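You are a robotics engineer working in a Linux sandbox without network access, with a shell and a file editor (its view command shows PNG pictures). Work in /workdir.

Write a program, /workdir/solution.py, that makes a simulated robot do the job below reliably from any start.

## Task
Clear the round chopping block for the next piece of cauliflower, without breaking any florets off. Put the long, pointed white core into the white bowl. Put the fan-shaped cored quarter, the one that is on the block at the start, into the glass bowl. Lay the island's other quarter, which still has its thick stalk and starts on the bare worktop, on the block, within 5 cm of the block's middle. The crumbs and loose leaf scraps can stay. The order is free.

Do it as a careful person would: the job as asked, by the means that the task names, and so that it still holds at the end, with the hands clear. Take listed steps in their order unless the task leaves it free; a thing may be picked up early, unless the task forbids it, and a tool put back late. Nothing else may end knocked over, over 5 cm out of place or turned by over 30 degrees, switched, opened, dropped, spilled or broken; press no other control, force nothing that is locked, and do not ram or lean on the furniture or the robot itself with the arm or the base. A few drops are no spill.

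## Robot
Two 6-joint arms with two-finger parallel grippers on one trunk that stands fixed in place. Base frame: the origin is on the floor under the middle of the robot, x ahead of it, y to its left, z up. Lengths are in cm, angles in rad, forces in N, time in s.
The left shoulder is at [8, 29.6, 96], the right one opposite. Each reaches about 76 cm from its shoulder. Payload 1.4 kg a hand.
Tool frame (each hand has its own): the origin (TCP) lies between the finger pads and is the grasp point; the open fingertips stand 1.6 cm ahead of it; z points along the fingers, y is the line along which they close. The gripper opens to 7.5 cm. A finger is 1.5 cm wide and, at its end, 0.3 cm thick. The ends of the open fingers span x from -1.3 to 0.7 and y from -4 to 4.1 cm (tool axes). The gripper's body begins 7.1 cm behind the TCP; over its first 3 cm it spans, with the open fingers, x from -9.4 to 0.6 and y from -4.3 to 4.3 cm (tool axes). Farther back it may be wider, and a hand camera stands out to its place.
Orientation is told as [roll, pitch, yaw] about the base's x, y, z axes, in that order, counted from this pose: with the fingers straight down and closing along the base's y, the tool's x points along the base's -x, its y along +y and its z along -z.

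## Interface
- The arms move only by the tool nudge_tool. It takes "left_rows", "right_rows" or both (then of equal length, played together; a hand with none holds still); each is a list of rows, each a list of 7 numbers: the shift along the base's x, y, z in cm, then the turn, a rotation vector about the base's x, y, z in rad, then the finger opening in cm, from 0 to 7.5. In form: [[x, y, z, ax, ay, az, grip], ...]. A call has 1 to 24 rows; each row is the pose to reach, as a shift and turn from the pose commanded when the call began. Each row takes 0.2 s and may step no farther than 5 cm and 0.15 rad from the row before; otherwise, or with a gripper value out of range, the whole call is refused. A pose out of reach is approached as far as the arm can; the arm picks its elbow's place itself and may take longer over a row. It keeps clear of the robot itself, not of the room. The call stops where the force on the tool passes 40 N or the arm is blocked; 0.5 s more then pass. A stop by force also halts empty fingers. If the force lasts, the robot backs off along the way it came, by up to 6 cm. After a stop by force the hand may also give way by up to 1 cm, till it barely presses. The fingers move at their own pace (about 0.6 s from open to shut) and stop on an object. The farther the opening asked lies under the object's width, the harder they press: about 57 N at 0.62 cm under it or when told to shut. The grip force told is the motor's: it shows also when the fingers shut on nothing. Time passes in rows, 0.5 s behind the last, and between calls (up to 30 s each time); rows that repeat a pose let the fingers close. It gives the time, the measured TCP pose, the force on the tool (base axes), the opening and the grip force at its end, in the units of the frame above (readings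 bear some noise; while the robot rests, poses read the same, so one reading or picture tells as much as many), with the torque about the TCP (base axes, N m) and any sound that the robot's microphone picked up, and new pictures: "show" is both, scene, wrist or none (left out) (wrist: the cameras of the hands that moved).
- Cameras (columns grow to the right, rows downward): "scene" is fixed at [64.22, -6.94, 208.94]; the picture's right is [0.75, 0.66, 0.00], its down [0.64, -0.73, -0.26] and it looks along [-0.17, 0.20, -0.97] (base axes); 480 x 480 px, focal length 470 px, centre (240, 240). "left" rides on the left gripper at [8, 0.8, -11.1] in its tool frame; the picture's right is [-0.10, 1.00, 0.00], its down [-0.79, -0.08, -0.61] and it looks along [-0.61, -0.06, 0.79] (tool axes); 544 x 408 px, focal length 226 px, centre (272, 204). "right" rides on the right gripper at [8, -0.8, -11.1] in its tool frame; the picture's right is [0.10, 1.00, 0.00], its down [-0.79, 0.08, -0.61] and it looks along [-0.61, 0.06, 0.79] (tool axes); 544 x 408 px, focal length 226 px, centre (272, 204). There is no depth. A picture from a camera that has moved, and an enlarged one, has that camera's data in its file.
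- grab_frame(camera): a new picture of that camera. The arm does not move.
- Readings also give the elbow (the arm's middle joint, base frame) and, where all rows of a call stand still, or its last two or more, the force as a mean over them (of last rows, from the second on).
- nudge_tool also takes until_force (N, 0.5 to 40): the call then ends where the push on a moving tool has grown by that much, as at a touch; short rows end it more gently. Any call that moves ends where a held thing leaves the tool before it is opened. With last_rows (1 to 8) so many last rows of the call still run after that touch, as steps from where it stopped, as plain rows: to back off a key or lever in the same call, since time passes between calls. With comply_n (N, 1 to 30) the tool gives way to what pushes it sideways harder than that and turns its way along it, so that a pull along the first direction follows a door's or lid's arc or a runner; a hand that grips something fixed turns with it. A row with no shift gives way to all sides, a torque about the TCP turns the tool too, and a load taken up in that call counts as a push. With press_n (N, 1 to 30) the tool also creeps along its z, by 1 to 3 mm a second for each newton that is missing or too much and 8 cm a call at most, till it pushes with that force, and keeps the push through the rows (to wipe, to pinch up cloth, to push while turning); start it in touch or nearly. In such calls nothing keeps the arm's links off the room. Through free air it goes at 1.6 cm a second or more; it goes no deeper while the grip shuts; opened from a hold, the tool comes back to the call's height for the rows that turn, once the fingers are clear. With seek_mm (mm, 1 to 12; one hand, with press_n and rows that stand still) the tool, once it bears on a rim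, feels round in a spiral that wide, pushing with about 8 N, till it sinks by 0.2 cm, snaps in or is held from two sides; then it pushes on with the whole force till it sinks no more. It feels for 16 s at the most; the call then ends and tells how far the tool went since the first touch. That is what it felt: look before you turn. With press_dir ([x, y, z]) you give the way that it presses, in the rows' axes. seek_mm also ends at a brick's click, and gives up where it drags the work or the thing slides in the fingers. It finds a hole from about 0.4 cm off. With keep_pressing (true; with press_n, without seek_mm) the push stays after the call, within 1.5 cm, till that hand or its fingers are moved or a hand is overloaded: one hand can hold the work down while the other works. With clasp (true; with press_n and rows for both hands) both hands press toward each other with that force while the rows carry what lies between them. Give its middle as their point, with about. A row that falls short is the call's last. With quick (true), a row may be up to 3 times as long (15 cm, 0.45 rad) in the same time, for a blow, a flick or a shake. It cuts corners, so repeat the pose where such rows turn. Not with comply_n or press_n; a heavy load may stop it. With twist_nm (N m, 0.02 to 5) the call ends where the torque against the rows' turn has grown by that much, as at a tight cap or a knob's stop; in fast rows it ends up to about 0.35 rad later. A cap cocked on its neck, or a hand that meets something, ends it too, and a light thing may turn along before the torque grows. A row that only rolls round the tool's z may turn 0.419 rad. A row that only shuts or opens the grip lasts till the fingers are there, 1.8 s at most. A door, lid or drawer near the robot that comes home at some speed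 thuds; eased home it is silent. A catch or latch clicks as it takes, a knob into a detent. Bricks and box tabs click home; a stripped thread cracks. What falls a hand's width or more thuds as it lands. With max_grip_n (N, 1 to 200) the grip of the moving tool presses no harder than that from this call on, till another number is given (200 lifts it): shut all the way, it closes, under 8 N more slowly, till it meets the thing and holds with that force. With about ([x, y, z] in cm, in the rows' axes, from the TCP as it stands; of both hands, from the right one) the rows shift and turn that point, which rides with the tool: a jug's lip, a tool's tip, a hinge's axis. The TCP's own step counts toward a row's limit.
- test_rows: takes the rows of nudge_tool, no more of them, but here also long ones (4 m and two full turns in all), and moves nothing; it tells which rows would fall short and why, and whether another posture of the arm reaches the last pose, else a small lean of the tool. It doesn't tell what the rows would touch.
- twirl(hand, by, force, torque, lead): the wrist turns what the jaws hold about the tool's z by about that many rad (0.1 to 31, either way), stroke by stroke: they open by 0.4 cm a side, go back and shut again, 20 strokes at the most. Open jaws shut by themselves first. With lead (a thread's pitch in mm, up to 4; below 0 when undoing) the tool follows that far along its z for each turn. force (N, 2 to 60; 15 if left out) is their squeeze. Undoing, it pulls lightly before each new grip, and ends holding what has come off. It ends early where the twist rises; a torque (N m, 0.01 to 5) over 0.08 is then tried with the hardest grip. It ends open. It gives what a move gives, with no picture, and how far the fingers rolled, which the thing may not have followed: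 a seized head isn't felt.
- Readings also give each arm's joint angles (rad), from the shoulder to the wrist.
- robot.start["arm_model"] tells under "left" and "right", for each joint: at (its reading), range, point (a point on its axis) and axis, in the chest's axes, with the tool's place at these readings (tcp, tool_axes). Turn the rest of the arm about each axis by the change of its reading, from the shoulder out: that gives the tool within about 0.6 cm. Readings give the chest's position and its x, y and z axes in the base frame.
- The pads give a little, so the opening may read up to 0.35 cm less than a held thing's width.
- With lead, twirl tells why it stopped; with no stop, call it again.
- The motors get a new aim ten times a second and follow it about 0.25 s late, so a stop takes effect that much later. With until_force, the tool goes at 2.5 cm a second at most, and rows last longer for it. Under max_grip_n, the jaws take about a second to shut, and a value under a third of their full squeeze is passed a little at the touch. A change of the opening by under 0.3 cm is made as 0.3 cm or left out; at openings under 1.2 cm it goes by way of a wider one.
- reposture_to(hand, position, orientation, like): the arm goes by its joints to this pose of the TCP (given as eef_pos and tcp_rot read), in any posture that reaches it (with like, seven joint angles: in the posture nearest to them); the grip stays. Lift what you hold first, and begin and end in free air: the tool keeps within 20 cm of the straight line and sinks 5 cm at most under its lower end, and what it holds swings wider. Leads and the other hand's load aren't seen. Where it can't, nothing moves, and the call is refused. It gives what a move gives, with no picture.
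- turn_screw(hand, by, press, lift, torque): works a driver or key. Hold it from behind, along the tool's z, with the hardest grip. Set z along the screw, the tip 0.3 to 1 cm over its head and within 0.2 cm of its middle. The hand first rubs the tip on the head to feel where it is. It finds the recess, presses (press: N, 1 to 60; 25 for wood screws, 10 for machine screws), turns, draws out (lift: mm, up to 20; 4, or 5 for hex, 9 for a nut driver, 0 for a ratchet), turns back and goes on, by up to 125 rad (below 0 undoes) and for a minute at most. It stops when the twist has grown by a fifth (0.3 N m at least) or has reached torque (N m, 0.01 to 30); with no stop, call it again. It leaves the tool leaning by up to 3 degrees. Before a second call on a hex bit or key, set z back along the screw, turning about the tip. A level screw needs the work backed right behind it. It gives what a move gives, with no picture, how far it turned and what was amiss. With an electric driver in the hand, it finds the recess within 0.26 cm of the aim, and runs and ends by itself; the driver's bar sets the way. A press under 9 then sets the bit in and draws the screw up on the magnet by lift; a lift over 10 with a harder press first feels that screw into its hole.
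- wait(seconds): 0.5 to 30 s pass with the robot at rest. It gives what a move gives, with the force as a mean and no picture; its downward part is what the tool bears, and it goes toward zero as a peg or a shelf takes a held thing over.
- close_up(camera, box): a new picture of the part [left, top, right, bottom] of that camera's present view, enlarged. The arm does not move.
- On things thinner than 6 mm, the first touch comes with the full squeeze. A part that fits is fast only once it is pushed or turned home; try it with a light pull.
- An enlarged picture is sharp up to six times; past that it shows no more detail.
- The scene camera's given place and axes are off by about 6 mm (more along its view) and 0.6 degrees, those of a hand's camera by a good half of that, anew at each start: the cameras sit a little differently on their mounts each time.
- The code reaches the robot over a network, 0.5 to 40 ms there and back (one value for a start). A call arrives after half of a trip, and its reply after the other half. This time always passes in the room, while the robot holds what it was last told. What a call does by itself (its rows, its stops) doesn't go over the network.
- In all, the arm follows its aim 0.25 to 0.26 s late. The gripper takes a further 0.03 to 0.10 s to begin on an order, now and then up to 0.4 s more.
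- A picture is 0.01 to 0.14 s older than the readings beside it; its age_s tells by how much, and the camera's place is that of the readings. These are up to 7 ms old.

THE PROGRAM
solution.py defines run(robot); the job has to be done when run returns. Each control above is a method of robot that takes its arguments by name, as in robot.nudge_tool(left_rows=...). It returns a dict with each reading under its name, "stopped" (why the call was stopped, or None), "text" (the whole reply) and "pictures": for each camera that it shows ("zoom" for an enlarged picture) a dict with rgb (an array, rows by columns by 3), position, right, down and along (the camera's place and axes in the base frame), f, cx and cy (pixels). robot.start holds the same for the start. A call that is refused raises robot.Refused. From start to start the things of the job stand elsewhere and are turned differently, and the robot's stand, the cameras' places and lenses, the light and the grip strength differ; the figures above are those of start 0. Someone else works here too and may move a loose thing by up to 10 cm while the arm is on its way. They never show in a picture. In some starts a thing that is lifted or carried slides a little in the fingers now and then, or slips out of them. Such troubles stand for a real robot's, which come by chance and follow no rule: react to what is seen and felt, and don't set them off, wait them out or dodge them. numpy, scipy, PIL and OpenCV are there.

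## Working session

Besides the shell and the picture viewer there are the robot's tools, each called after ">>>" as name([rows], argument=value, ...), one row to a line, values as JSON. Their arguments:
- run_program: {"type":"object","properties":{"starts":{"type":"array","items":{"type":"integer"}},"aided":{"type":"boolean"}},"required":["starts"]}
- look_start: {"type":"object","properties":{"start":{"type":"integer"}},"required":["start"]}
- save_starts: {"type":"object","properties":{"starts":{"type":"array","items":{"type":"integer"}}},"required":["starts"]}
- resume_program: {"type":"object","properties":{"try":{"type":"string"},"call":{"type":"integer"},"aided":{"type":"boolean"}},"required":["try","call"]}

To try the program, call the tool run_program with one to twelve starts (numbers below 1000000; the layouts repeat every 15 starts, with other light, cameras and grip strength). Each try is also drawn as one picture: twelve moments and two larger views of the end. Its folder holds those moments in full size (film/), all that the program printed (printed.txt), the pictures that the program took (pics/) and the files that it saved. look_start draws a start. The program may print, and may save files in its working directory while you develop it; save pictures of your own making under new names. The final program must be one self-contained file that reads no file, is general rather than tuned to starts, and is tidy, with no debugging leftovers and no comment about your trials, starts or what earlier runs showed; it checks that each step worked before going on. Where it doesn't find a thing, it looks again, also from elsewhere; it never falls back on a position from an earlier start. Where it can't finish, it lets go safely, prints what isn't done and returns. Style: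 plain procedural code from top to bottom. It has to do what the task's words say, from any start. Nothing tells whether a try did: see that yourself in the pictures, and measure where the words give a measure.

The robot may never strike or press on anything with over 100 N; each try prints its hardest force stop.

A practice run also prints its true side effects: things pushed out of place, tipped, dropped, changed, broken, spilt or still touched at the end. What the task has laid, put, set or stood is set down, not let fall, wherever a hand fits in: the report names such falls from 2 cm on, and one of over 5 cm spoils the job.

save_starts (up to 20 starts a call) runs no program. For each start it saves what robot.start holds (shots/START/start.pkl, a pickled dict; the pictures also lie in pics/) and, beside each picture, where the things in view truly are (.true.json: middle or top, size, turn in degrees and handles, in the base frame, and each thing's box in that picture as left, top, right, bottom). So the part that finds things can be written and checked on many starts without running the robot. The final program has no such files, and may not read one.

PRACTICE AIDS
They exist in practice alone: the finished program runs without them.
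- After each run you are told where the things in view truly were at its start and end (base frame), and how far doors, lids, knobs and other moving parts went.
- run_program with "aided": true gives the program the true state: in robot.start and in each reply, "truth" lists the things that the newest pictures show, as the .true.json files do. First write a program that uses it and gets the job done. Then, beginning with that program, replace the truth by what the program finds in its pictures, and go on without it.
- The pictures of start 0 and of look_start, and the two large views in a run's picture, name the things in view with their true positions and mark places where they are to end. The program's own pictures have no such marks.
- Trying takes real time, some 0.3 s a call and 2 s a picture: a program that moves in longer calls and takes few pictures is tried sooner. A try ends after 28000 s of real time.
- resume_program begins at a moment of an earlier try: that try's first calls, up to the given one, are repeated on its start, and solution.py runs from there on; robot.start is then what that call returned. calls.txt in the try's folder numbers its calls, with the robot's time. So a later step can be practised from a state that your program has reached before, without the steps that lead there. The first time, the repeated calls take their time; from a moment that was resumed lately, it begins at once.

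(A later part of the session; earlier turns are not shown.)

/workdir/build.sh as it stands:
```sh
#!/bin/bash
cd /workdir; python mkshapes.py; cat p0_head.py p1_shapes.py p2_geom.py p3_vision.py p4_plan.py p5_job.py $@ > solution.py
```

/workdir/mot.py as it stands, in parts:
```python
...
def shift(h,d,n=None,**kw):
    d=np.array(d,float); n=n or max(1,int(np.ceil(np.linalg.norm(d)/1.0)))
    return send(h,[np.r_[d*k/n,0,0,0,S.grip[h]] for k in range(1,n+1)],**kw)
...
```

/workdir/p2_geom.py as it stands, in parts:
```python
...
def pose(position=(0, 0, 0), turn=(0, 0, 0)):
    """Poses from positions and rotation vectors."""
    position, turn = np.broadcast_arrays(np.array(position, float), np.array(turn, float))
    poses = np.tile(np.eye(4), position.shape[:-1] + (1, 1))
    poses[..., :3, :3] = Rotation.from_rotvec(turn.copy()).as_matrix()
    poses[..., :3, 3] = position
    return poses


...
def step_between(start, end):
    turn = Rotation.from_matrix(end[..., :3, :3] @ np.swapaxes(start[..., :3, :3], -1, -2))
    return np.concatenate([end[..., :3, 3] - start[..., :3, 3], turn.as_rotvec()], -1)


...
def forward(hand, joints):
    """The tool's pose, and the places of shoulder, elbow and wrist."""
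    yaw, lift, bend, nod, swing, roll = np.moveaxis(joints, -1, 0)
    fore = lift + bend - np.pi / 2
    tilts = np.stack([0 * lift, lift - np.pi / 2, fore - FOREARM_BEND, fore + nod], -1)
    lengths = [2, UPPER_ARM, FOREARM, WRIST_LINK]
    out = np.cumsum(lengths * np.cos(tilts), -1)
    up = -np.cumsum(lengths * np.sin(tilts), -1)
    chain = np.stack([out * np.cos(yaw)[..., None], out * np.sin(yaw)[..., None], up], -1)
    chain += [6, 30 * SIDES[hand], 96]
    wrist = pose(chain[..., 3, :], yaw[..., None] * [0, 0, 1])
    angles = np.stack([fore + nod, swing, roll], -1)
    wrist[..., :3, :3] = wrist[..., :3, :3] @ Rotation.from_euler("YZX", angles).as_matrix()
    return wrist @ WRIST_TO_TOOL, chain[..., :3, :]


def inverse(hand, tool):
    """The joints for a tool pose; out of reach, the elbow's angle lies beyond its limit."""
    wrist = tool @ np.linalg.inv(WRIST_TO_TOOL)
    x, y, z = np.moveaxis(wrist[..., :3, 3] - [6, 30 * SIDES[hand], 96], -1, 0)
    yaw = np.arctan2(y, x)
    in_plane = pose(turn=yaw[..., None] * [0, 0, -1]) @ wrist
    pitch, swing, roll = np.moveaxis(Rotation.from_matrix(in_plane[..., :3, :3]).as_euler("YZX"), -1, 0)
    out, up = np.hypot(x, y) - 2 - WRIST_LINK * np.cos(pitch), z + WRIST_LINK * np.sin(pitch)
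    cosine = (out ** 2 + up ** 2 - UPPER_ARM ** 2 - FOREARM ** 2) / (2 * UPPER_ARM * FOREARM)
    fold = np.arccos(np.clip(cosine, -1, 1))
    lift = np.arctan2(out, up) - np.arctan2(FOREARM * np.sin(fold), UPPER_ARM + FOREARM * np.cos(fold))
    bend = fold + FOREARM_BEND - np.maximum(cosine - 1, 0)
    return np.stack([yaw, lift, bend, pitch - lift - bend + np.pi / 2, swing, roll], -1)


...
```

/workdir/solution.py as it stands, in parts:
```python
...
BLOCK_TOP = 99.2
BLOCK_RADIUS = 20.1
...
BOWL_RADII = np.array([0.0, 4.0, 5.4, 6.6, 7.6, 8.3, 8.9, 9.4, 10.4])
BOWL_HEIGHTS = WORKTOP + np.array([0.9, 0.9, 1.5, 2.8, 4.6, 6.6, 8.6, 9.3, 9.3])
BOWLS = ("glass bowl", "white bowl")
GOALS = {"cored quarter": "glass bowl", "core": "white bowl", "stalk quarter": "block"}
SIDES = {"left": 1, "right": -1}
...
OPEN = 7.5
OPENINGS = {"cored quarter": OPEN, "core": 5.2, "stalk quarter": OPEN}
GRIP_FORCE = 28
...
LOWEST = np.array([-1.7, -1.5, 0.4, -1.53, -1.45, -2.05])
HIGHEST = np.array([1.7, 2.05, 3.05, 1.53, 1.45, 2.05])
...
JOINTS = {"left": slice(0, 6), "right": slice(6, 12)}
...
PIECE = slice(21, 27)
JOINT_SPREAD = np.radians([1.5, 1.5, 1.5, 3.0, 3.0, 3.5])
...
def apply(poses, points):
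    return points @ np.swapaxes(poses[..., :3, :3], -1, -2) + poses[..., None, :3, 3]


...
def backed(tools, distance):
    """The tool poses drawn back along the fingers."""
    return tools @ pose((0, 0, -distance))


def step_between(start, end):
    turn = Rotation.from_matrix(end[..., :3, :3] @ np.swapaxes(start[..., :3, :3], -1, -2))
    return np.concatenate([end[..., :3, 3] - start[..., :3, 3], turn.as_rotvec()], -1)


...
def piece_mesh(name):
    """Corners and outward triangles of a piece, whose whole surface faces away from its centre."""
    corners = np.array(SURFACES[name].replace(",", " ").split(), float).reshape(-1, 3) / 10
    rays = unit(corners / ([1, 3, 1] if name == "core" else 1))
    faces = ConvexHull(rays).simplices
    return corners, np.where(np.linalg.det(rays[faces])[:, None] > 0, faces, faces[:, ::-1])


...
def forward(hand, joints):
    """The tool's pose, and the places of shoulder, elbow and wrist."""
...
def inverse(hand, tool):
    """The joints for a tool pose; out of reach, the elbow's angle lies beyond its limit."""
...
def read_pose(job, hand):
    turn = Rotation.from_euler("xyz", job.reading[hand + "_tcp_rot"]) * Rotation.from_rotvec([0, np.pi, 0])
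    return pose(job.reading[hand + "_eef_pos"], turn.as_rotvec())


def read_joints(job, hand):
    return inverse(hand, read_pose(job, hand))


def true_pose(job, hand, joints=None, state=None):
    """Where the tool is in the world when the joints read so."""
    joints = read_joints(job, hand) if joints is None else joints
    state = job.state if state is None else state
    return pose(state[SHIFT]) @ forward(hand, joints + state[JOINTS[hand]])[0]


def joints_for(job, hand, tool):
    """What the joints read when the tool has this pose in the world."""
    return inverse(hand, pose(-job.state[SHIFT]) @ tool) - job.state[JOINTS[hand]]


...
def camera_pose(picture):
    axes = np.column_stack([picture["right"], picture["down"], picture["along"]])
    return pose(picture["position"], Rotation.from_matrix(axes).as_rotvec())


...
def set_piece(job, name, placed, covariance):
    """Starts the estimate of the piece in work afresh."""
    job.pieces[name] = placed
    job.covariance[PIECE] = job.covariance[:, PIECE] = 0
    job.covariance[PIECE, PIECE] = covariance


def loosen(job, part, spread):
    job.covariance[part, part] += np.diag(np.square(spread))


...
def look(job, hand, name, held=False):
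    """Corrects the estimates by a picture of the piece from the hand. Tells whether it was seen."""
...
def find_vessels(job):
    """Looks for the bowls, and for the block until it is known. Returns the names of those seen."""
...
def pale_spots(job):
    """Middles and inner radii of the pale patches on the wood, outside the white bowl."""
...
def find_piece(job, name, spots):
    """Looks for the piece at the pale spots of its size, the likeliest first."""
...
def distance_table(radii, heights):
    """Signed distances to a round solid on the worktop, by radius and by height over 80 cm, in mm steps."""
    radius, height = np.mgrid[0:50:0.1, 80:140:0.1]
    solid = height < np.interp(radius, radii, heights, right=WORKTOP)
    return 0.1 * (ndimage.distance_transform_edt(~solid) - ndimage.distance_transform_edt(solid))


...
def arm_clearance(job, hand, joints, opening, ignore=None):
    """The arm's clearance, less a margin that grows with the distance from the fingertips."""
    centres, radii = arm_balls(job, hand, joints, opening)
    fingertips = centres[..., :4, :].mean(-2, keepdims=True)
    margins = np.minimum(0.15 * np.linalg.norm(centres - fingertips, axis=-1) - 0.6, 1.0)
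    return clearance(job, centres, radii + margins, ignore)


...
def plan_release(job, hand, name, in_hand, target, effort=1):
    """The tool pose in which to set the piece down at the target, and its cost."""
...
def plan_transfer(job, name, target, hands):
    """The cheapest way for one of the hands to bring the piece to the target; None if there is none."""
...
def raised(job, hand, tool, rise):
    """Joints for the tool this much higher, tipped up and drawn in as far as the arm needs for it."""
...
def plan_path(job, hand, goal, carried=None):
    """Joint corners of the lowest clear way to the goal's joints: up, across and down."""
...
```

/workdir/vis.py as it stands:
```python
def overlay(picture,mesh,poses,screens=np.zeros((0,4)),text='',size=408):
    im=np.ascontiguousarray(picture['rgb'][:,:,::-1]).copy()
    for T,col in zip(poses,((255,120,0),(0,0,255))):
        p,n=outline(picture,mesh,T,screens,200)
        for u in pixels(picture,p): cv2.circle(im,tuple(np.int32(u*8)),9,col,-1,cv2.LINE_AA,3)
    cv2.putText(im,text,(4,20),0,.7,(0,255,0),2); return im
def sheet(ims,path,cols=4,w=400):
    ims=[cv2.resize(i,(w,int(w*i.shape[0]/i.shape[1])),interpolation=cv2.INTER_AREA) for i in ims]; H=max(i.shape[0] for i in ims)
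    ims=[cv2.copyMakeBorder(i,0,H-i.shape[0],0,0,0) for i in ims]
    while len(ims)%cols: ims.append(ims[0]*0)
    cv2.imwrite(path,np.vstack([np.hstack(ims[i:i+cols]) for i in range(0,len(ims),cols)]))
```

```bash
cd /workdir; python - <<'E'
s=open('p2_geom.py').read()
s=s.replace('''    poses[..., :3, :3] = Rotation.from_rotvec(turn.copy()).as_matrix()
''','''    poses[..., :3, :3] = Rotation.from_rotvec(turn.reshape(-1, 3).copy()).as_matrix().reshape(turn.shape + (3,))
''')
s=s.replace('''    turn = Rotation.from_matrix(end[..., :3, :3] @ np.swapaxes(start[..., :3, :3], -1, -2))
    return np.concatenate([end[..., :3, 3] - start[..., :3, 3], turn.as_rotvec()], -1)''','''    shift = end[..., :3, 3] - start[..., :3, 3]
    turn = end[..., :3, :3] @ np.swapaxes(start[..., :3, :3], -1, -2)
    return np.concatenate([shift, Rotation.from_matrix(turn.reshape(-1, 3, 3)).as_rotvec().reshape(shift.shape)], -1)''')
s=s.replace('''    wrist = pose(chain[..., 3, :], yaw[..., None] * [0, 0, 1])
    angles = np.stack([fore + nod, swing, roll], -1)
    wrist[..., :3, :3] = wrist[..., :3, :3] @ Rotation.from_euler("YZX", angles).as_matrix()
''','''    wrist = pose(chain[..., 3, :])
    for angle, axis in ((yaw, 2), (fore + nod, 1), (swing, 2), (roll, 0)):
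        wrist = wrist @ pose(turn=angle[..., None] * np.eye(3)[axis])
''')
s=s.replace('''    in_plane = pose(turn=yaw[..., None] * [0, 0, -1]) @ wrist
    pitch, swing, roll = np.moveaxis(Rotation.from_matrix(in_plane[..., :3, :3]).as_euler("YZX"), -1, 0)
''','''    axes = pose(turn=yaw[..., None] * [0, 0, -1]) @ wrist
    pitch, roll = np.arctan2(-axes[..., 2, 0], axes[..., 0, 0]), np.arctan2(-axes[..., 1, 2], axes[..., 1, 1])
    swing = np.arcsin(np.clip(axes[..., 1, 0], -1, 1))
''')
open('p2_geom.py','w').write(s)
E
./build.sh; python t8.py
```

```text
(0, 0) (42.7, -9.6)
   cored l 3.3/2.5 g[-13 -37  14] z[ 0.69  0.56 -0.46] y[0.19 0.47 0.86] room 0.51 | com z 97.6 off 0.3 tilt 37 fall 0.0 room 0.62 gap 0.9 1s
   core l 7.2/5.9 g[-5 -3 13] z[ 0.29  0.43 -0.85] y[0.95 0.   0.32] room 0.36 | com z 99.5 off 0.9 tilt 86 fall 0.0 room 0.43 gap 0.8 1s
   stalk l 0.4/0.2 g[  0 -25  18] z[ 0.79  0.29 -0.54] y[0.28 0.61 0.74] room 0.60 | com z 102.6 off 0.0 tilt 2 fall 0.0 room 0.99 gap 1.3 0s
(0, 0) (46, 1.5)
   cored l 3.3/2.5 g[-13 -37  14] z[ 0.69  0.56 -0.46] y[0.19 0.47 0.86] room 0.51 | com z 97.5 off 0.1 tilt 38 fall 0.0 room 0.76 gap 0.9 1s
   core l 7.4/6.1 g[-5 -3 13] z[ 0.29  0.43 -0.85] y[0.95 0.   0.32] room 0.36 | com z 99.7 off 1.0 tilt 89 fall 0.0 room 0.47 gap 0.9 1s
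   stalk l 0.8/0.0 g[-24 -23  32] z[ 0.78 -0.17 -0.6 ] y[0.58 0.54 0.61] room 0.68 | com z 102.6 off 0.0 tilt 0 fall 0.0 room 0.95 gap 3.1 0s
(5, 5) (44.2, -7.5)
   cored l 3.3/2.5 g[-13 -37  14] z[ 0.69  0.56 -0.46] y[0.19 0.47 0.86] room 0.61 | com z 97.4 off 0.1 tilt 39 fall 0.0 room 0.57 gap 0.8 1s
   core l 10.3/6.6 g[-7 -5 15] z[ 0.39  0.43 -0.81] y[0.9  0.   0.44] room 0.30 | com z 99.6 off 0.9 tilt 95 fall 0.1 room 0.39 gap 0.6 1s
   stalk l 0.4/0.2 g[  0 -25  18] z[ 0.79  0.29 -0.54] y[0.28 0.61 0.74] room 0.74 | com z 102.6 off 0.0 tilt 2 fall 0.0 room 0.88 gap 1.3 0s
(0, -40) (44, -11.4)
   cored r 3.3/2.5 g[-13 -37  14] z[ 0.69  0.56 -0.46] y[0.19 0.47 0.86] room 0.85 | com z 97.5 off 0.3 tilt 38 fall 0.0 room 0.77 gap 0.9 1s
   core r 6.4/5.2 g[ -9 -14  12] z[ 0.43  0.58 -0.69] y[-0.9   0.28 -0.32] room 0.41 | com z 98.6 off 1.5 tilt 18 fall 1.3 room 0.51 gap 0.8 2s
   stalk r 0.4/0.2 g[  0 -25  18] z[ 0.79  0.29 -0.54] y[0.28 0.61 0.74] room 0.54 | com z 102.6 off 0.0 tilt 2 fall 0.0 room 0.63 gap 1.3 0s
(5, -15) (44, -5)
   cored r 3.4/2.6 g[-13 -37  14] z[ 0.69  0.56 -0.46] y[0.19 0.47 0.86] room 0.58 | com z 97.5 off 0.4 tilt 40 fall 0.0 room 0.82 gap 0.9 2s
   core l 16.2/14.2 g[-9 10 15] z[ 0.45 -0.37 -0.81] y[0.89 0.13 0.44] room 0.36 | com z 103.6 off 6.4 tilt 45 fall 0.4 room 0.34 gap 0.7 1s
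   stalk l 0.8/0.2 g[  0 -25  18] z[ 0.87  0.16 -0.46] y[0.28 0.61 0.74] room 0.54 | com z 102.6 off 0.0 tilt 2 fall 0.0 room 0.99 gap 1.4 0s
(0, -30) (44, -5)
   cored r 3.3/2.5 g[-13 -37  14] z[ 0.69  0.56 -0.46] y[0.19 0.47 0.86] room 0.94 | com z 97.5 off 0.4 tilt 39 fall 0.0 room 0.83 gap 1.1 2s
   core r 9.5/6.6 g[-10 -23  14] z[ 0.38  0.73 -0.56] y[-0.89  0.13 -0.44] room 0.32 | com z 99.0 off 3.5 tilt 24 fall 1.0 room 0.65 gap 1.0 1s
   stalk r 0.8/0.2 g[  0 -25  18] z[ 0.87  0.16 -0.46] y[0.28 0.61 0.74] room 0.49 | com z 102.6 off 0.1 tilt 1 fall 0.0 room 0.60 gap 1.4 0s
```

```bash
cd /workdir; cat > p5_job.py <<'E'


# ---------------------------------------------------------------- moving

def send(job, hand, tools, **options):
    """Moves the hand through these tool poses, as they would read. Tells whether nothing stopped it."""
    start = read_pose(job, hand)
    for first in range(0, len(tools), 24):
        part = tools[first:first + 24]
        rows = [step + [job.opening[hand]] for step in step_between(start, part).tolist()]
        job.reading = job.robot.nudge_tool(**{hand + "_rows": rows}, **options)
        if job.reading["stopped"]:
            return False
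        start = part[-1]
    return True


def follow(job, hand, corners, stride):
    """Moves by the joints from where the arm is through these corners, the stride in cm a row."""
    path, start = [], read_joints(job, hand)
    for corner in corners:
        tools = forward(hand, np.linspace(start, corner, 21))[0]
        steps = step_between(tools[:-1], tools[1:])
        length = 20 * max(np.linalg.norm(steps[:, :3], axis=1).max(), 28 * np.linalg.norm(steps[:, 3:], axis=1).max())
        path += list(np.linspace(start, corner, int(length / stride) + 2)[1:])
        start = corner
    return send(job, hand, forward(hand, np.array(path))[0])


def error_to(job, hand, joints):
    """How far the hand is from where it is at these joints, a degree counting as 0.15 cm."""
    step = step_between(read_pose(job, hand), forward(hand, joints)[0])
    return np.linalg.norm(step * [1, 1, 1, 8.6, 8.6, 8.6])


def settle(job, hand, joints, stride=1.0, tolerance=0.25, tries=3):
    """Goes to these joints and makes up for what the soft arm falls short."""
    joints = np.clip(joints, LOWEST, HIGHEST)
    for _ in range(tries):
        if error_to(job, hand, joints) > tolerance and not follow(job, hand, [joints], stride):
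            return False
    return True


def travel(job, hand, joints, carried=None):
    corners = plan_path(job, hand, joints, carried)
    stride = 2.0 if carried else 3.5
    if not (settle(job, hand, corners[1], stride, 1.0, 2) and follow(job, hand, corners[2:], stride)):
        return False
    return settle(job, hand, joints, 1.0, 0.5, 2) and error_to(job, hand, joints) < 3


def set_opening(job, hand, opening, **options):
    job.opening[hand] = opening
    return send(job, hand, np.array([read_pose(job, hand)] * 3), **options)


def parked(hand):
    return np.array([0.7 * SIDES[hand], -0.65, 1.75, 1.1, 0, 0])


def park(job, hand):
    """Takes the hand up and aside, out of the scene camera's view of the island."""
    if job.places:
        travel(job, hand, parked(hand))
    else:
        tool = pose((-3, 0, 0)) @ true_pose(job, hand)
        follow(job, hand, [raised(job, hand, tool, rise) for rise in np.linspace(0, 114 - tool[2, 3], 5)[1:]] + [parked(hand)], 3.5)


# ---------------------------------------------------------------- picking up and setting down

def viewpoint(job, hand, tool):
    """Joints for a first look along the way to a grasp, well clear of everything."""
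    for distance, rise in product((11, 8), range(0, 12, 2)):
        joints = raised(job, hand, backed(tool, distance), rise)
        if arm_clearance(job, hand, joints, OPEN) > 1.8:
            break
    return joints


def reach_in(job, plan):
    """Brings the open fingers around the piece, looking on the way. Tells whether they got there."""
    hand, name = plan.hand, plan.name
    lay = job.pieces[name]
    for distance in (6, 3.5, 1.7, 0):
        for _ in range(3):
            tool = backed(job.pieces[name] @ plan.grasp, distance)
            if not settle(job, hand, joints_for(job, hand, tool), 0.6, 0.15):
                return False
            loosen(job, PIECE, [0.2, 0.2, 0.1, 0.03, 0.03, 0.03] if distance < 3 else [0.03] * 3 + [0.003] * 3)
            if not look(job, hand, name) or np.linalg.norm(step_between(lay, job.pieces[name])[:2]) > 3:
                return False
            miss = (np.linalg.inv(backed(job.pieces[name] @ plan.grasp, distance)) @ true_pose(job, hand))[:3, 3]
            if (np.abs(miss) < ([0.5, 0.2, 0.5] if distance < 6 else 1)).all():
                break
    return (np.abs(miss) < 0.8).all()


def is_holding(job, plan):
    return plan.width - 1.5 < job.reading[plan.hand + "_width"] < job.opening_before - 0.05


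def pick(job, plan, target):
    """Grips the piece and lifts it a little. Returns the plan as it was carried out, or None."""
    hand, name = plan.hand, plan.name
    set_piece(job, name, job.pieces[name], job.doubts[name])
    for _ in range(3):
        if not (travel(job, hand, viewpoint(job, hand, job.pieces[name] @ plan.grasp)) and look(job, hand, name)):
            return None
        before, plan = plan, plan_transfer(job, name, target, [hand])
        if plan is None:
            return None
        if np.linalg.norm(step_between(before.grasp, plan.grasp) * [1, 1, 1, 8, 8, 8]) < 3:
            break
    job.opening[hand] = job.opening_before = OPENINGS[name]
    if reach_in(job, plan):
        job.last_seen[name] = job.pieces[name]
        job.in_hand = np.linalg.inv(true_pose(job, hand)) @ job.pieces[name]
        set_opening(job, hand, 0, max_grip_n=GRIP_FORCE)
        if is_holding(job, plan) and settle(job, hand, raised(job, hand, true_pose(job, hand), 3), 0.6, 0.5) and is_holding(job, plan):
            job.pieces.pop(name)
            return plan
    job.failed[name].append(plan.grasp)
    let_go(job, plan)
    return None


def look_at_held(job, plan):
    """Finds how the piece sits between the fingers now."""
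    job.covariance[PIECE] = job.covariance[:, PIECE] = 0
    loosen(job, PIECE, [0.5, 0.3, 0.5, 0.1, 0.15, 0.1])
    return look(job, plan.hand, plan.name, held=True)


def lower(job, hand, joints):
    """Lowers what the hand holds until the hand no longer follows."""
    goal = forward(hand, joints)[0]
    settle(job, hand, inverse(hand, pose((0, 0, 2.5)) @ goal), 1.0, 0.4)
    top = read_pose(job, hand)[2, 3]
    for count in range(1, 12):
        here = read_pose(job, hand)
        moved = send(job, hand, pose(np.outer([1, 2, 3], [0, 0, -0.25])) @ here)
        print(f"   low {0.75 * count - top + read_pose(job, hand)[2, 3]:.1f} dz {read_pose(job, hand)[2, 3] - goal[2, 3]:.1f} F {job.reading[hand + '_contact_force'][2]:.0f}", end="")
        if not moved or 0.75 * count - (top - read_pose(job, hand)[2, 3]) > 2.5:
            break
    print()


def let_go(job, plan):
    """Opens the fingers and draws them back out."""
    hand = plan.hand
    set_opening(job, hand, OPENINGS[plan.name])
    tool = true_pose(job, hand)
    follow(job, hand, [raised(job, hand, backed(tool, distance), 0) for distance in (2.5, 5, 7.5)], 0.6)
    job.opening[hand] = OPEN


def place(job, plan, goal):
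    """Carries the piece to its goal and sets it down."""
    hand, name = plan.hand, plan.name
    look_at_held(job, plan)
    for _ in range(3):
        target = job.places[goal]
        release, _ = plan_release(job, hand, name, job.in_hand, target, 4)
        bottom = apply(release @ job.in_hand, job.meshes[name][0])[:, 2].min()
        rise = BOWL_HEIGHTS[-1] + 1.5 - bottom if goal in BOWLS else 3
        if not (travel(job, hand, raised(job, hand, release, rise), name) and is_holding(job, plan)):
            break
        before = job.in_hand
        look_at_held(job, plan)
        find_vessels(job)
        if np.linalg.norm(job.places[goal] - target) < 1 and np.linalg.norm(step_between(before, job.in_hand) * [1, 1, 1, 5, 5, 5]) < 1:
            lower(job, hand, joints_for(job, hand, release))
            break
    job.pieces[name] = job.last_seen[name] = true_pose(job, hand) @ job.in_hand
    let_go(job, plan)


# ---------------------------------------------------------------- the job

def start_job(robot):
    job = SimpleNamespace(robot=robot, reading=robot.start, places={}, pieces={}, last_seen={}, doubts={},
                          calibrated=set(), in_hand=None, scene=None, state=np.zeros(27))
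    job.covariance = np.diag(np.square(np.r_[JOINT_SPREAD, JOINT_SPREAD, [0.25] * 6, 1, 1, 0.3, [0] * 6]))
    job.meshes = {name: piece_mesh(name) for name in GOALS}
    job.failed = {name: [] for name in GOALS}
    job.tables = {name: distance_table(BOWL_RADII, BOWL_HEIGHTS) for name in BOWLS}
    job.tables["block"] = distance_table([0, BLOCK_RADIUS], [BLOCK_TOP, BLOCK_TOP])
    job.opening = {hand: OPEN for hand in SIDES}
    job.last_joints = {hand: read_joints(job, hand) for hand in SIDES}
    job.mounts = {hand: np.linalg.inv(read_pose(job, hand)) @ camera_pose(robot.start["pictures"][hand]) for hand in SIDES}
    return job


def run(robot):
    job = start_job(robot)
    for hand in SIDES:
        park(job, hand)
    todo = list(GOALS)
    for _ in range(6):
        find_vessels(job)
        spots = pale_spots(job)
        for name in todo:
            find_piece(job, name, spots)
        name = todo[0]
        plan = plan_transfer(job, name, job.places[GOALS[name]], list(SIDES))
        held = pick(job, plan, job.places[GOALS[name]])
        if held:
            place(job, held, GOALS[name])
            todo.remove(name)
        park(job, plan.hand)
        if not todo:
            break
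E
cat > dbg.py <<'E'


# DEBUG
import pickle
exec(open('/workdir/vis.py').read())
np.set_printoptions(suppress=True, linewidth=200)
D = SimpleNamespace(ims=[], log=[], views=[], job=None, truth={})
TN = {'cored quarter': 'cored cauliflower quarter', 'core': 'cauliflower core', 'stalk quarter': 'cauliflower quarter'}
def say(*a): D.log.append(' '.join(str(x) for x in a)); open('log.txt', 'a').write(D.log[-1] + '\n')
def wrap(name, after):
    old = globals()[name]
    def new(*a, **k):
        r = old(*a, **k); after(r, *a, **k); return r
    globals()[name] = new
def truth(job, name):
    for t in job.reading.get('truth', []):
        if t['name'] == TN.get(name, name): return f"T{t['centre']} y{t['yaw']} t{t['tilt']}"
    return ''
def ncall(): return D.calls
def a_fit(r, picture, image, mesh, expected, prior, screens): D.last = (picture, mesh, expected, r, screens, prior)
wrap('fit', a_fit)
def a_update(r, job, picture, image, mesh, *a):
    p, m, e, (T, cov, share), sc, prior = D.last
    D.ims.append(overlay(p, m, [e, T], sc, f'{len(D.ims)} {share:.2f}')); D.share = share; D.step = step_between(e, T)
    D.views.append(dict(picture=p, n=len(m[0]), expected=e, placed=T, share=share, screens=sc, prior=prior, truth=job.reading.get('truth'), state=job.state.copy(), q={h: read_joints(job, h) for h in SIDES}))
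    if len(m[0]) < 20: say(' fingers', f'{share:.2f}', job.state[12:18].round(2))
wrap('update', a_update)
def a_look(r, job, hand, name, held=False):
    rel = job.in_hand if held else np.linalg.inv(true_pose(job, hand)) @ job.pieces[name]
    miss = (np.linalg.inv(D.plan.grasp) @ np.linalg.inv(rel)) if D.plan else np.eye(4)
    say(f' look#{len(D.ims)-1} c{D.calls} {D.share:.2f} step', D.step[:3].round(1), f'{np.degrees(np.linalg.norm(D.step[3:])):.0f}d miss', miss[:3, 3].round(2), np.degrees(step_between(np.eye(4), miss)[3:]).round(), 'dq', np.degrees(job.state[JOINTS[hand]]).round(1), f"w{job.reading[hand+'_width']}", truth(job, name))
wrap('look', a_look)
def a_plan(p, job, name, target, hands):
    if p is None: return say('plan None', name)
    D.plan = p; G = job.pieces[name] @ p.grasp; P = p.release @ np.linalg.inv(p.grasp)
    say(f"plan {name} {p.hand} {p.cost:.1f}/{p.release_cost:.1f} g{(p.grasp[:3,3]*10).round().astype(int)} z{G[:3,2].round(2)} y{G[:3,1].round(2)} rel z {P[2,3]:.1f} tilt {np.degrees(np.arccos(np.clip(P[2,2],-1,1))):.0f}")
wrap('plan_transfer', a_plan)
def a_send(r, job, hand, tools, **k):
    if not r: say(f' STOP c{D.calls}', job.reading['stopped'], job.reading[hand + '_contact_force'])
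wrap('send', a_send)
wrap('set_opening', lambda r, job, hand, o, **k: say(f" grip {o} c{D.calls} w{job.reading[hand+'_width']} F{job.reading[hand+'_grip_force']}"))
wrap('travel', lambda r, job, hand, q, *a: None if r else say(f' travel failed c{D.calls} err {error_to(job, hand, q):.1f}', read_joints(job, hand).round(2), q.round(2)))
def a_match(r, job, picture, name, spot, turns, ts):
    D.ims.append(overlay(picture, job.meshes[name], [np.linalg.inv(camera_pose(picture)) @ r[0]], text=f'{len(D.ims)} {name[:5]} {r[2]:.2f}'))
    say(f' match#{len(D.ims)-1} {name} {len(turns)} {r[2]:.2f}', r[0][:3, 3].round(1), f'tilt {np.degrees(np.arccos(np.clip(r[0][2,2],-1,1))):.0f}', truth(job, name))
wrap('match_piece', a_match)
wrap('find_vessels', lambda r, job: say(f' vessels c{D.calls}', {k[:5]: v.round(1).tolist() for k, v in job.places.items() if k in r}))
wrap('pick', lambda r, job, *a: say(f'pick c{D.calls}', bool(r)))
wrap('place', lambda r, job, plan, *a: say(f'placed c{D.calls}', job.pieces.get(plan.name, np.eye(4))[:3, 3].round(1)))
class Counter:
    def __init__(s, r): s.r = r; s.start = r.start; s.Refused = r.Refused
    def __getattr__(s, k):
        f = getattr(s.r, k)
        def g(*a, **kw): D.calls += 1; return f(*a, **kw)
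        return g
_run = run
def run(robot):
    D.calls = 0; D.plan = None
    try: _run(Counter(robot))
    finally:
        say('calls', D.calls)
        for i in range(0, len(D.ims), 20): sheet(D.ims[i:i + 20], f'fits{i // 20}.png', 5, 320)
        pickle.dump(D.views, open('views.pkl', 'wb'))
E
./build.sh dbg.py; python - <<'E'
from solution import *
for h in SIDES: T,c=forward(h,parked(h)); print(T.round(2),c.round(1))
E
```

```text
[[ -0.45  -0.64   0.62  22.81]
 [ -0.38   0.76   0.52  44.16]
 [ -0.81   0.    -0.59 115.77]
 [  0.     0.     0.     1.  ]] [[  7.5  31.3  96. ]
 [ -4.7  21.  117. ]
 [  9.9  33.3 133.5]]
[[ -0.45   0.64   0.62  22.81]
 [  0.38   0.76  -0.52 -44.16]
 [ -0.81   0.    -0.59 115.77]
 [  0.     0.     0.     1.  ]] [[  7.5 -31.3  96. ]
 [ -4.7 -21.  117. ]
 [  9.9 -33.3 133.5]]
```

```bash
cd /workdir && ls && cat build.sh && wc -l p*.py dbg.py
```

```text
anti.py
build.sh
carve.py
dbg.py
exp.py
glib.py
grasps.txt
gsearch.py
kin.py
mesh.py
mkshapes.py
mont.py
mot.py
mvs.py
p0_head.py
p1_shapes.py
p2_geom.py
p3_vision.py
p4_plan.py
p5_job.py
pics
planes.py
runs
sfm1.py
sfm2.py
sfm3.py
shape.py
shots
showmesh.py
slices.py
solution.py
start0
t1.py
t2.py
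t3.py
t4.py
t5.py
t6.py
t7.py
t8.py
tmp
util.py
views.py
views2.py
vis.py
#!/bin/bash
cd /workdir; python mkshapes.py; cat p0_head.py p1_shapes.py p2_geom.py p3_vision.py p4_plan.py p5_job.py $@ > solution.py
   42 p0_head.py
   94 p1_shapes.py
  147 p2_geom.py
  329 p3_vision.py
  177 p4_plan.py
  214 p5_job.py
   33 planes.py
   63 dbg.py
 1099 total
```

```bash
cd /workdir && cat p0_head.py p2_geom.py
```

```text
"""Clears the chopping block: the cored quarter goes into the glass bowl, the core into the white
bowl, and the quarter with the stalk onto the middle of the block.

The world frame is the base frame as the scene camera sees it. Lengths are in cm, angles in rad,
and poses are 4 x 4 matrices. Each piece is found by fitting the outline of its shape to a picture;
the same fits tell a Kalman filter how far the hands truly lie from their readings.
"""
from itertools import product
from types import SimpleNamespace

import cv2
import numpy as np
from scipy import ndimage
from scipy.spatial import ConvexHull
from scipy.spatial.transform import Rotation

WORKTOP = 91.4
BLOCK_TOP = 99.2
BLOCK_RADIUS = 20.1
# The inside of either bowl, from its middle to the edge of its lip: radius and height.
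BOWL_RADII = np.array([0.0, 4.0, 5.4, 6.6, 7.6, 8.3, 8.9, 9.4, 10.4])
BOWL_HEIGHTS = WORKTOP + np.array([0.9, 0.9, 1.5, 2.8, 4.6, 6.6, 8.6, 9.3, 9.3])
BOWLS = ("glass bowl", "white bowl")
GOALS = {"cored quarter": "glass bowl", "core": "white bowl", "stalk quarter": "block"}

SIDES = {"left": 1, "right": -1}
CELL = 0.3
OPEN = 7.5
OPENINGS = {"cored quarter": OPEN, "core": 5.2, "stalk quarter": OPEN}
GRIP_FORCE = 28
# Joints, alike for both arms: yaw, shoulder, elbow, wrist pitch, wrist swing, roll.
LOWEST = np.array([-1.7, -1.5, 0.4, -1.53, -1.45, -2.05])
HIGHEST = np.array([1.7, 2.05, 3.05, 1.53, 1.45, 2.05])

# What the filter estimates: joint offsets, shifts of the hand cameras on their mounts, the shift
# from the base frame to the world frame, and a correction to the pose of the piece in work.
JOINTS = {"left": slice(0, 6), "right": slice(6, 12)}
MOUNT = {"left": slice(12, 15), "right": slice(15, 18)}
SHIFT = slice(18, 21)
PIECE = slice(21, 27)
JOINT_SPREAD = np.radians([1.5, 1.5, 1.5, 3.0, 3.0, 3.5])


# ---------------------------------------------------------------- geometry

def unit(vectors):
    return vectors / (np.linalg.norm(vectors, axis=-1, keepdims=True) + 1e-12)


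def pose(position=(0, 0, 0), turn=(0, 0, 0)):
    """Poses from positions and rotation vectors."""
    position, turn = np.broadcast_arrays(np.array(position, float), np.array(turn, float))
    poses = np.tile(np.eye(4), position.shape[:-1] + (1, 1))
    poses[..., :3, :3] = Rotation.from_rotvec(turn.reshape(-1, 3).copy()).as_matrix().reshape(turn.shape + (3,))
    poses[..., :3, 3] = position
    return poses


def apply(poses, points):
    return points @ np.swapaxes(poses[..., :3, :3], -1, -2) + poses[..., None, :3, 3]


def nudged(poses, step):
    """The poses shifted by step[:3] and turned on the spot by step[3:]."""
    step = np.array(step, float)
    moved = pose(turn=step[..., 3:]) @ poses
    moved[..., :3, 3] = poses[..., :3, 3] + step[..., :3]
    return moved


def backed(tools, distance):
    """The tool poses drawn back along the fingers."""
    return tools @ pose((0, 0, -distance))


def step_between(start, end):
    shift = end[..., :3, 3] - start[..., :3, 3]
    turn = end[..., :3, :3] @ np.swapaxes(start[..., :3, :3], -1, -2)
    return np.concatenate([shift, Rotation.from_matrix(turn.reshape(-1, 3, 3)).as_rotvec().reshape(shift.shape)], -1)


def directions(count):
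    """Unit vectors spread evenly over the sphere."""
    z = 1 - (2 * np.arange(count) + 1) / count
    angle = 2.39996 * np.arange(count)
    return np.c_[np.sqrt(1 - z * z) * np.cos(angle), np.sqrt(1 - z * z) * np.sin(angle), z]


def piece_mesh(name):
    """Corners and outward triangles of a piece, whose whole surface faces away from its centre."""
    corners = np.array(SURFACES[name].replace(",", " ").split(), float).reshape(-1, 3) / 10
    rays = unit(corners / ([1, 3, 1] if name == "core" else 1))
    faces = ConvexHull(rays).simplices
    return corners, np.where(np.linalg.det(rays[faces])[:, None] > 0, faces, faces[:, ::-1])


def finger_mesh():
    """The sides of the open fingers that a hand camera sees, in the tool frame."""
    edge = np.array([[0.7, 6.0, -4.6], [0.7, 4.55, -1.3], [0.7, 4.22, 0], [0.6, 3.95, 1.4],
                     [-0.6, 3.8, 1.55], [-4.5, 3.95, -1.6]])
    fan = np.array([[5, k, k + 1] for k in range(4)])
    return np.vstack([edge, edge * [1, -1, 1]]), np.vstack([fan, fan[:, ::-1] + 6])


# ---------------------------------------------------------------- arms

TOOL_AXES = pose(turn=(0, np.pi / 2, 0))
WRIST_TO_TOOL = TOOL_AXES @ pose((4.4, 0, 16.64))
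UPPER_ARM, FOREARM, FOREARM_BEND, WRIST_LINK = 26.4, 25.224, 0.2402, 7.4


def forward(hand, joints):
    """The tool's pose, and the places of shoulder, elbow and wrist."""
    yaw, lift, bend, nod, swing, roll = np.moveaxis(joints, -1, 0)
    fore = lift + bend - np.pi / 2
    tilts = np.stack([0 * lift, lift - np.pi / 2, fore - FOREARM_BEND, fore + nod], -1)
    lengths = [2, UPPER_ARM, FOREARM, WRIST_LINK]
    out = np.cumsum(lengths * np.cos(tilts), -1)
    up = -np.cumsum(lengths * np.sin(tilts), -1)
    chain = np.stack([out * np.cos(yaw)[..., None], out * np.sin(yaw)[..., None], up], -1)
    chain += [6, 30 * SIDES[hand], 96]
    wrist = pose(chain[..., 3, :])
    for angle, axis in ((yaw, 2), (fore + nod, 1), (swing, 2), (roll, 0)):
        wrist = wrist @ pose(turn=angle[..., None] * np.eye(3)[axis])
    return wrist @ WRIST_TO_TOOL, chain[..., :3, :]


def inverse(hand, tool):
    """The joints for a tool pose; out of reach, the elbow's angle lies beyond its limit."""
    wrist = tool @ np.linalg.inv(WRIST_TO_TOOL)
    x, y, z = np.moveaxis(wrist[..., :3, 3] - [6, 30 * SIDES[hand], 96], -1, 0)
    yaw = np.arctan2(y, x)
    axes = pose(turn=yaw[..., None] * [0, 0, -1]) @ wrist
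    pitch, roll = np.arctan2(-axes[..., 2, 0], axes[..., 0, 0]), np.arctan2(-axes[..., 1, 2], axes[..., 1, 1])
    swing = np.arcsin(np.clip(axes[..., 1, 0], -1, 1))
    out, up = np.hypot(x, y) - 2 - WRIST_LINK * np.cos(pitch), z + WRIST_LINK * np.sin(pitch)
    cosine = (out ** 2 + up ** 2 - UPPER_ARM ** 2 - FOREARM ** 2) / (2 * UPPER_ARM * FOREARM)
    fold = np.arccos(np.clip(cosine, -1, 1))
    lift = np.arctan2(out, up) - np.arctan2(FOREARM * np.sin(fold), UPPER_ARM + FOREARM * np.cos(fold))
    bend = fold + FOREARM_BEND - np.maximum(cosine - 1, 0)
    return np.stack([yaw, lift, bend, pitch - lift - bend + np.pi / 2, swing, roll], -1)


def joint_room(joints):
    return np.minimum(joints - LOWEST, HIGHEST - joints).min(-1)


def read_pose(job, hand):
    turn = Rotation.from_euler("xyz", job.reading[hand + "_tcp_rot"]) * Rotation.from_rotvec([0, np.pi, 0])
    return pose(job.reading[hand + "_eef_pos"], turn.as_rotvec())


def read_joints(job, hand):
    return inverse(hand, read_pose(job, hand))


def true_pose(job, hand, joints=None, state=None):
    """Where the tool is in the world when the joints read so."""
    joints = read_joints(job, hand) if joints is None else joints
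    state = job.state if state is None else state
    return pose(state[SHIFT]) @ forward(hand, joints + state[JOINTS[hand]])[0]


def joints_for(job, hand, tool):
    """What the joints read when the tool has this pose in the world."""
    return inverse(hand, pose(-job.state[SHIFT]) @ tool) - job.state[JOINTS[hand]]


def gripper_balls(opening):
    """Balls (x, y, z, radius) that fill the gripper and its camera, in the tool frame."""
    balls = [(x, side * (opening / 2 + radius), z, radius)
             for z, radius, back, count in ((1.4, 0.15, -0.7, 2), (0.3, 0.22, -1.8, 3), (-1.2, 0.42, -3.3, 3),
                                            (-2.7, 0.72, -4.9, 4), (-4.1, 1.05, -6.7, 4), (-5.4, 1.35, -9.4, 5))
             for x in np.linspace(0.7 - radius, back + radius, count) for side in (-1, 1)]
    balls += [(x, y, -7.3, 1.3) for x in (-8.3, -5.7, -3.2, -0.7) for y in (-3.1, 0, 3.1)]
    balls += [(-4.4, 0, -10.5, 3.2), (-4.4, 0, -13.5, 3.2), (-4.4, 0, -17, 3.8), (-4.4, 0, -20, 3.8),
              (1.5, 0, -12, 1.2), (4.5, 0, -12, 1.2), (8.4, 0, -12, 2.4)]
    return np.array(balls)


def arm_balls(job, hand, joints, opening=OPEN):
    """Centres in the world, and radii, of balls that fill the gripper and the forearm."""
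    tool, chain = forward(hand, joints + job.state[JOINTS[hand]])
    gripper = gripper_balls(opening)
    share = np.linspace(0, 1, 7)[:, None]
    forearm = chain[..., 1:2, :] * (1 - share) + chain[..., 2:3, :] * share
    centres = np.concatenate([apply(tool, gripper[:, :3]), forearm], -2) + job.state[SHIFT]
    return centres, np.r_[gripper[:, 3], np.full(len(share), 4.8)]
```

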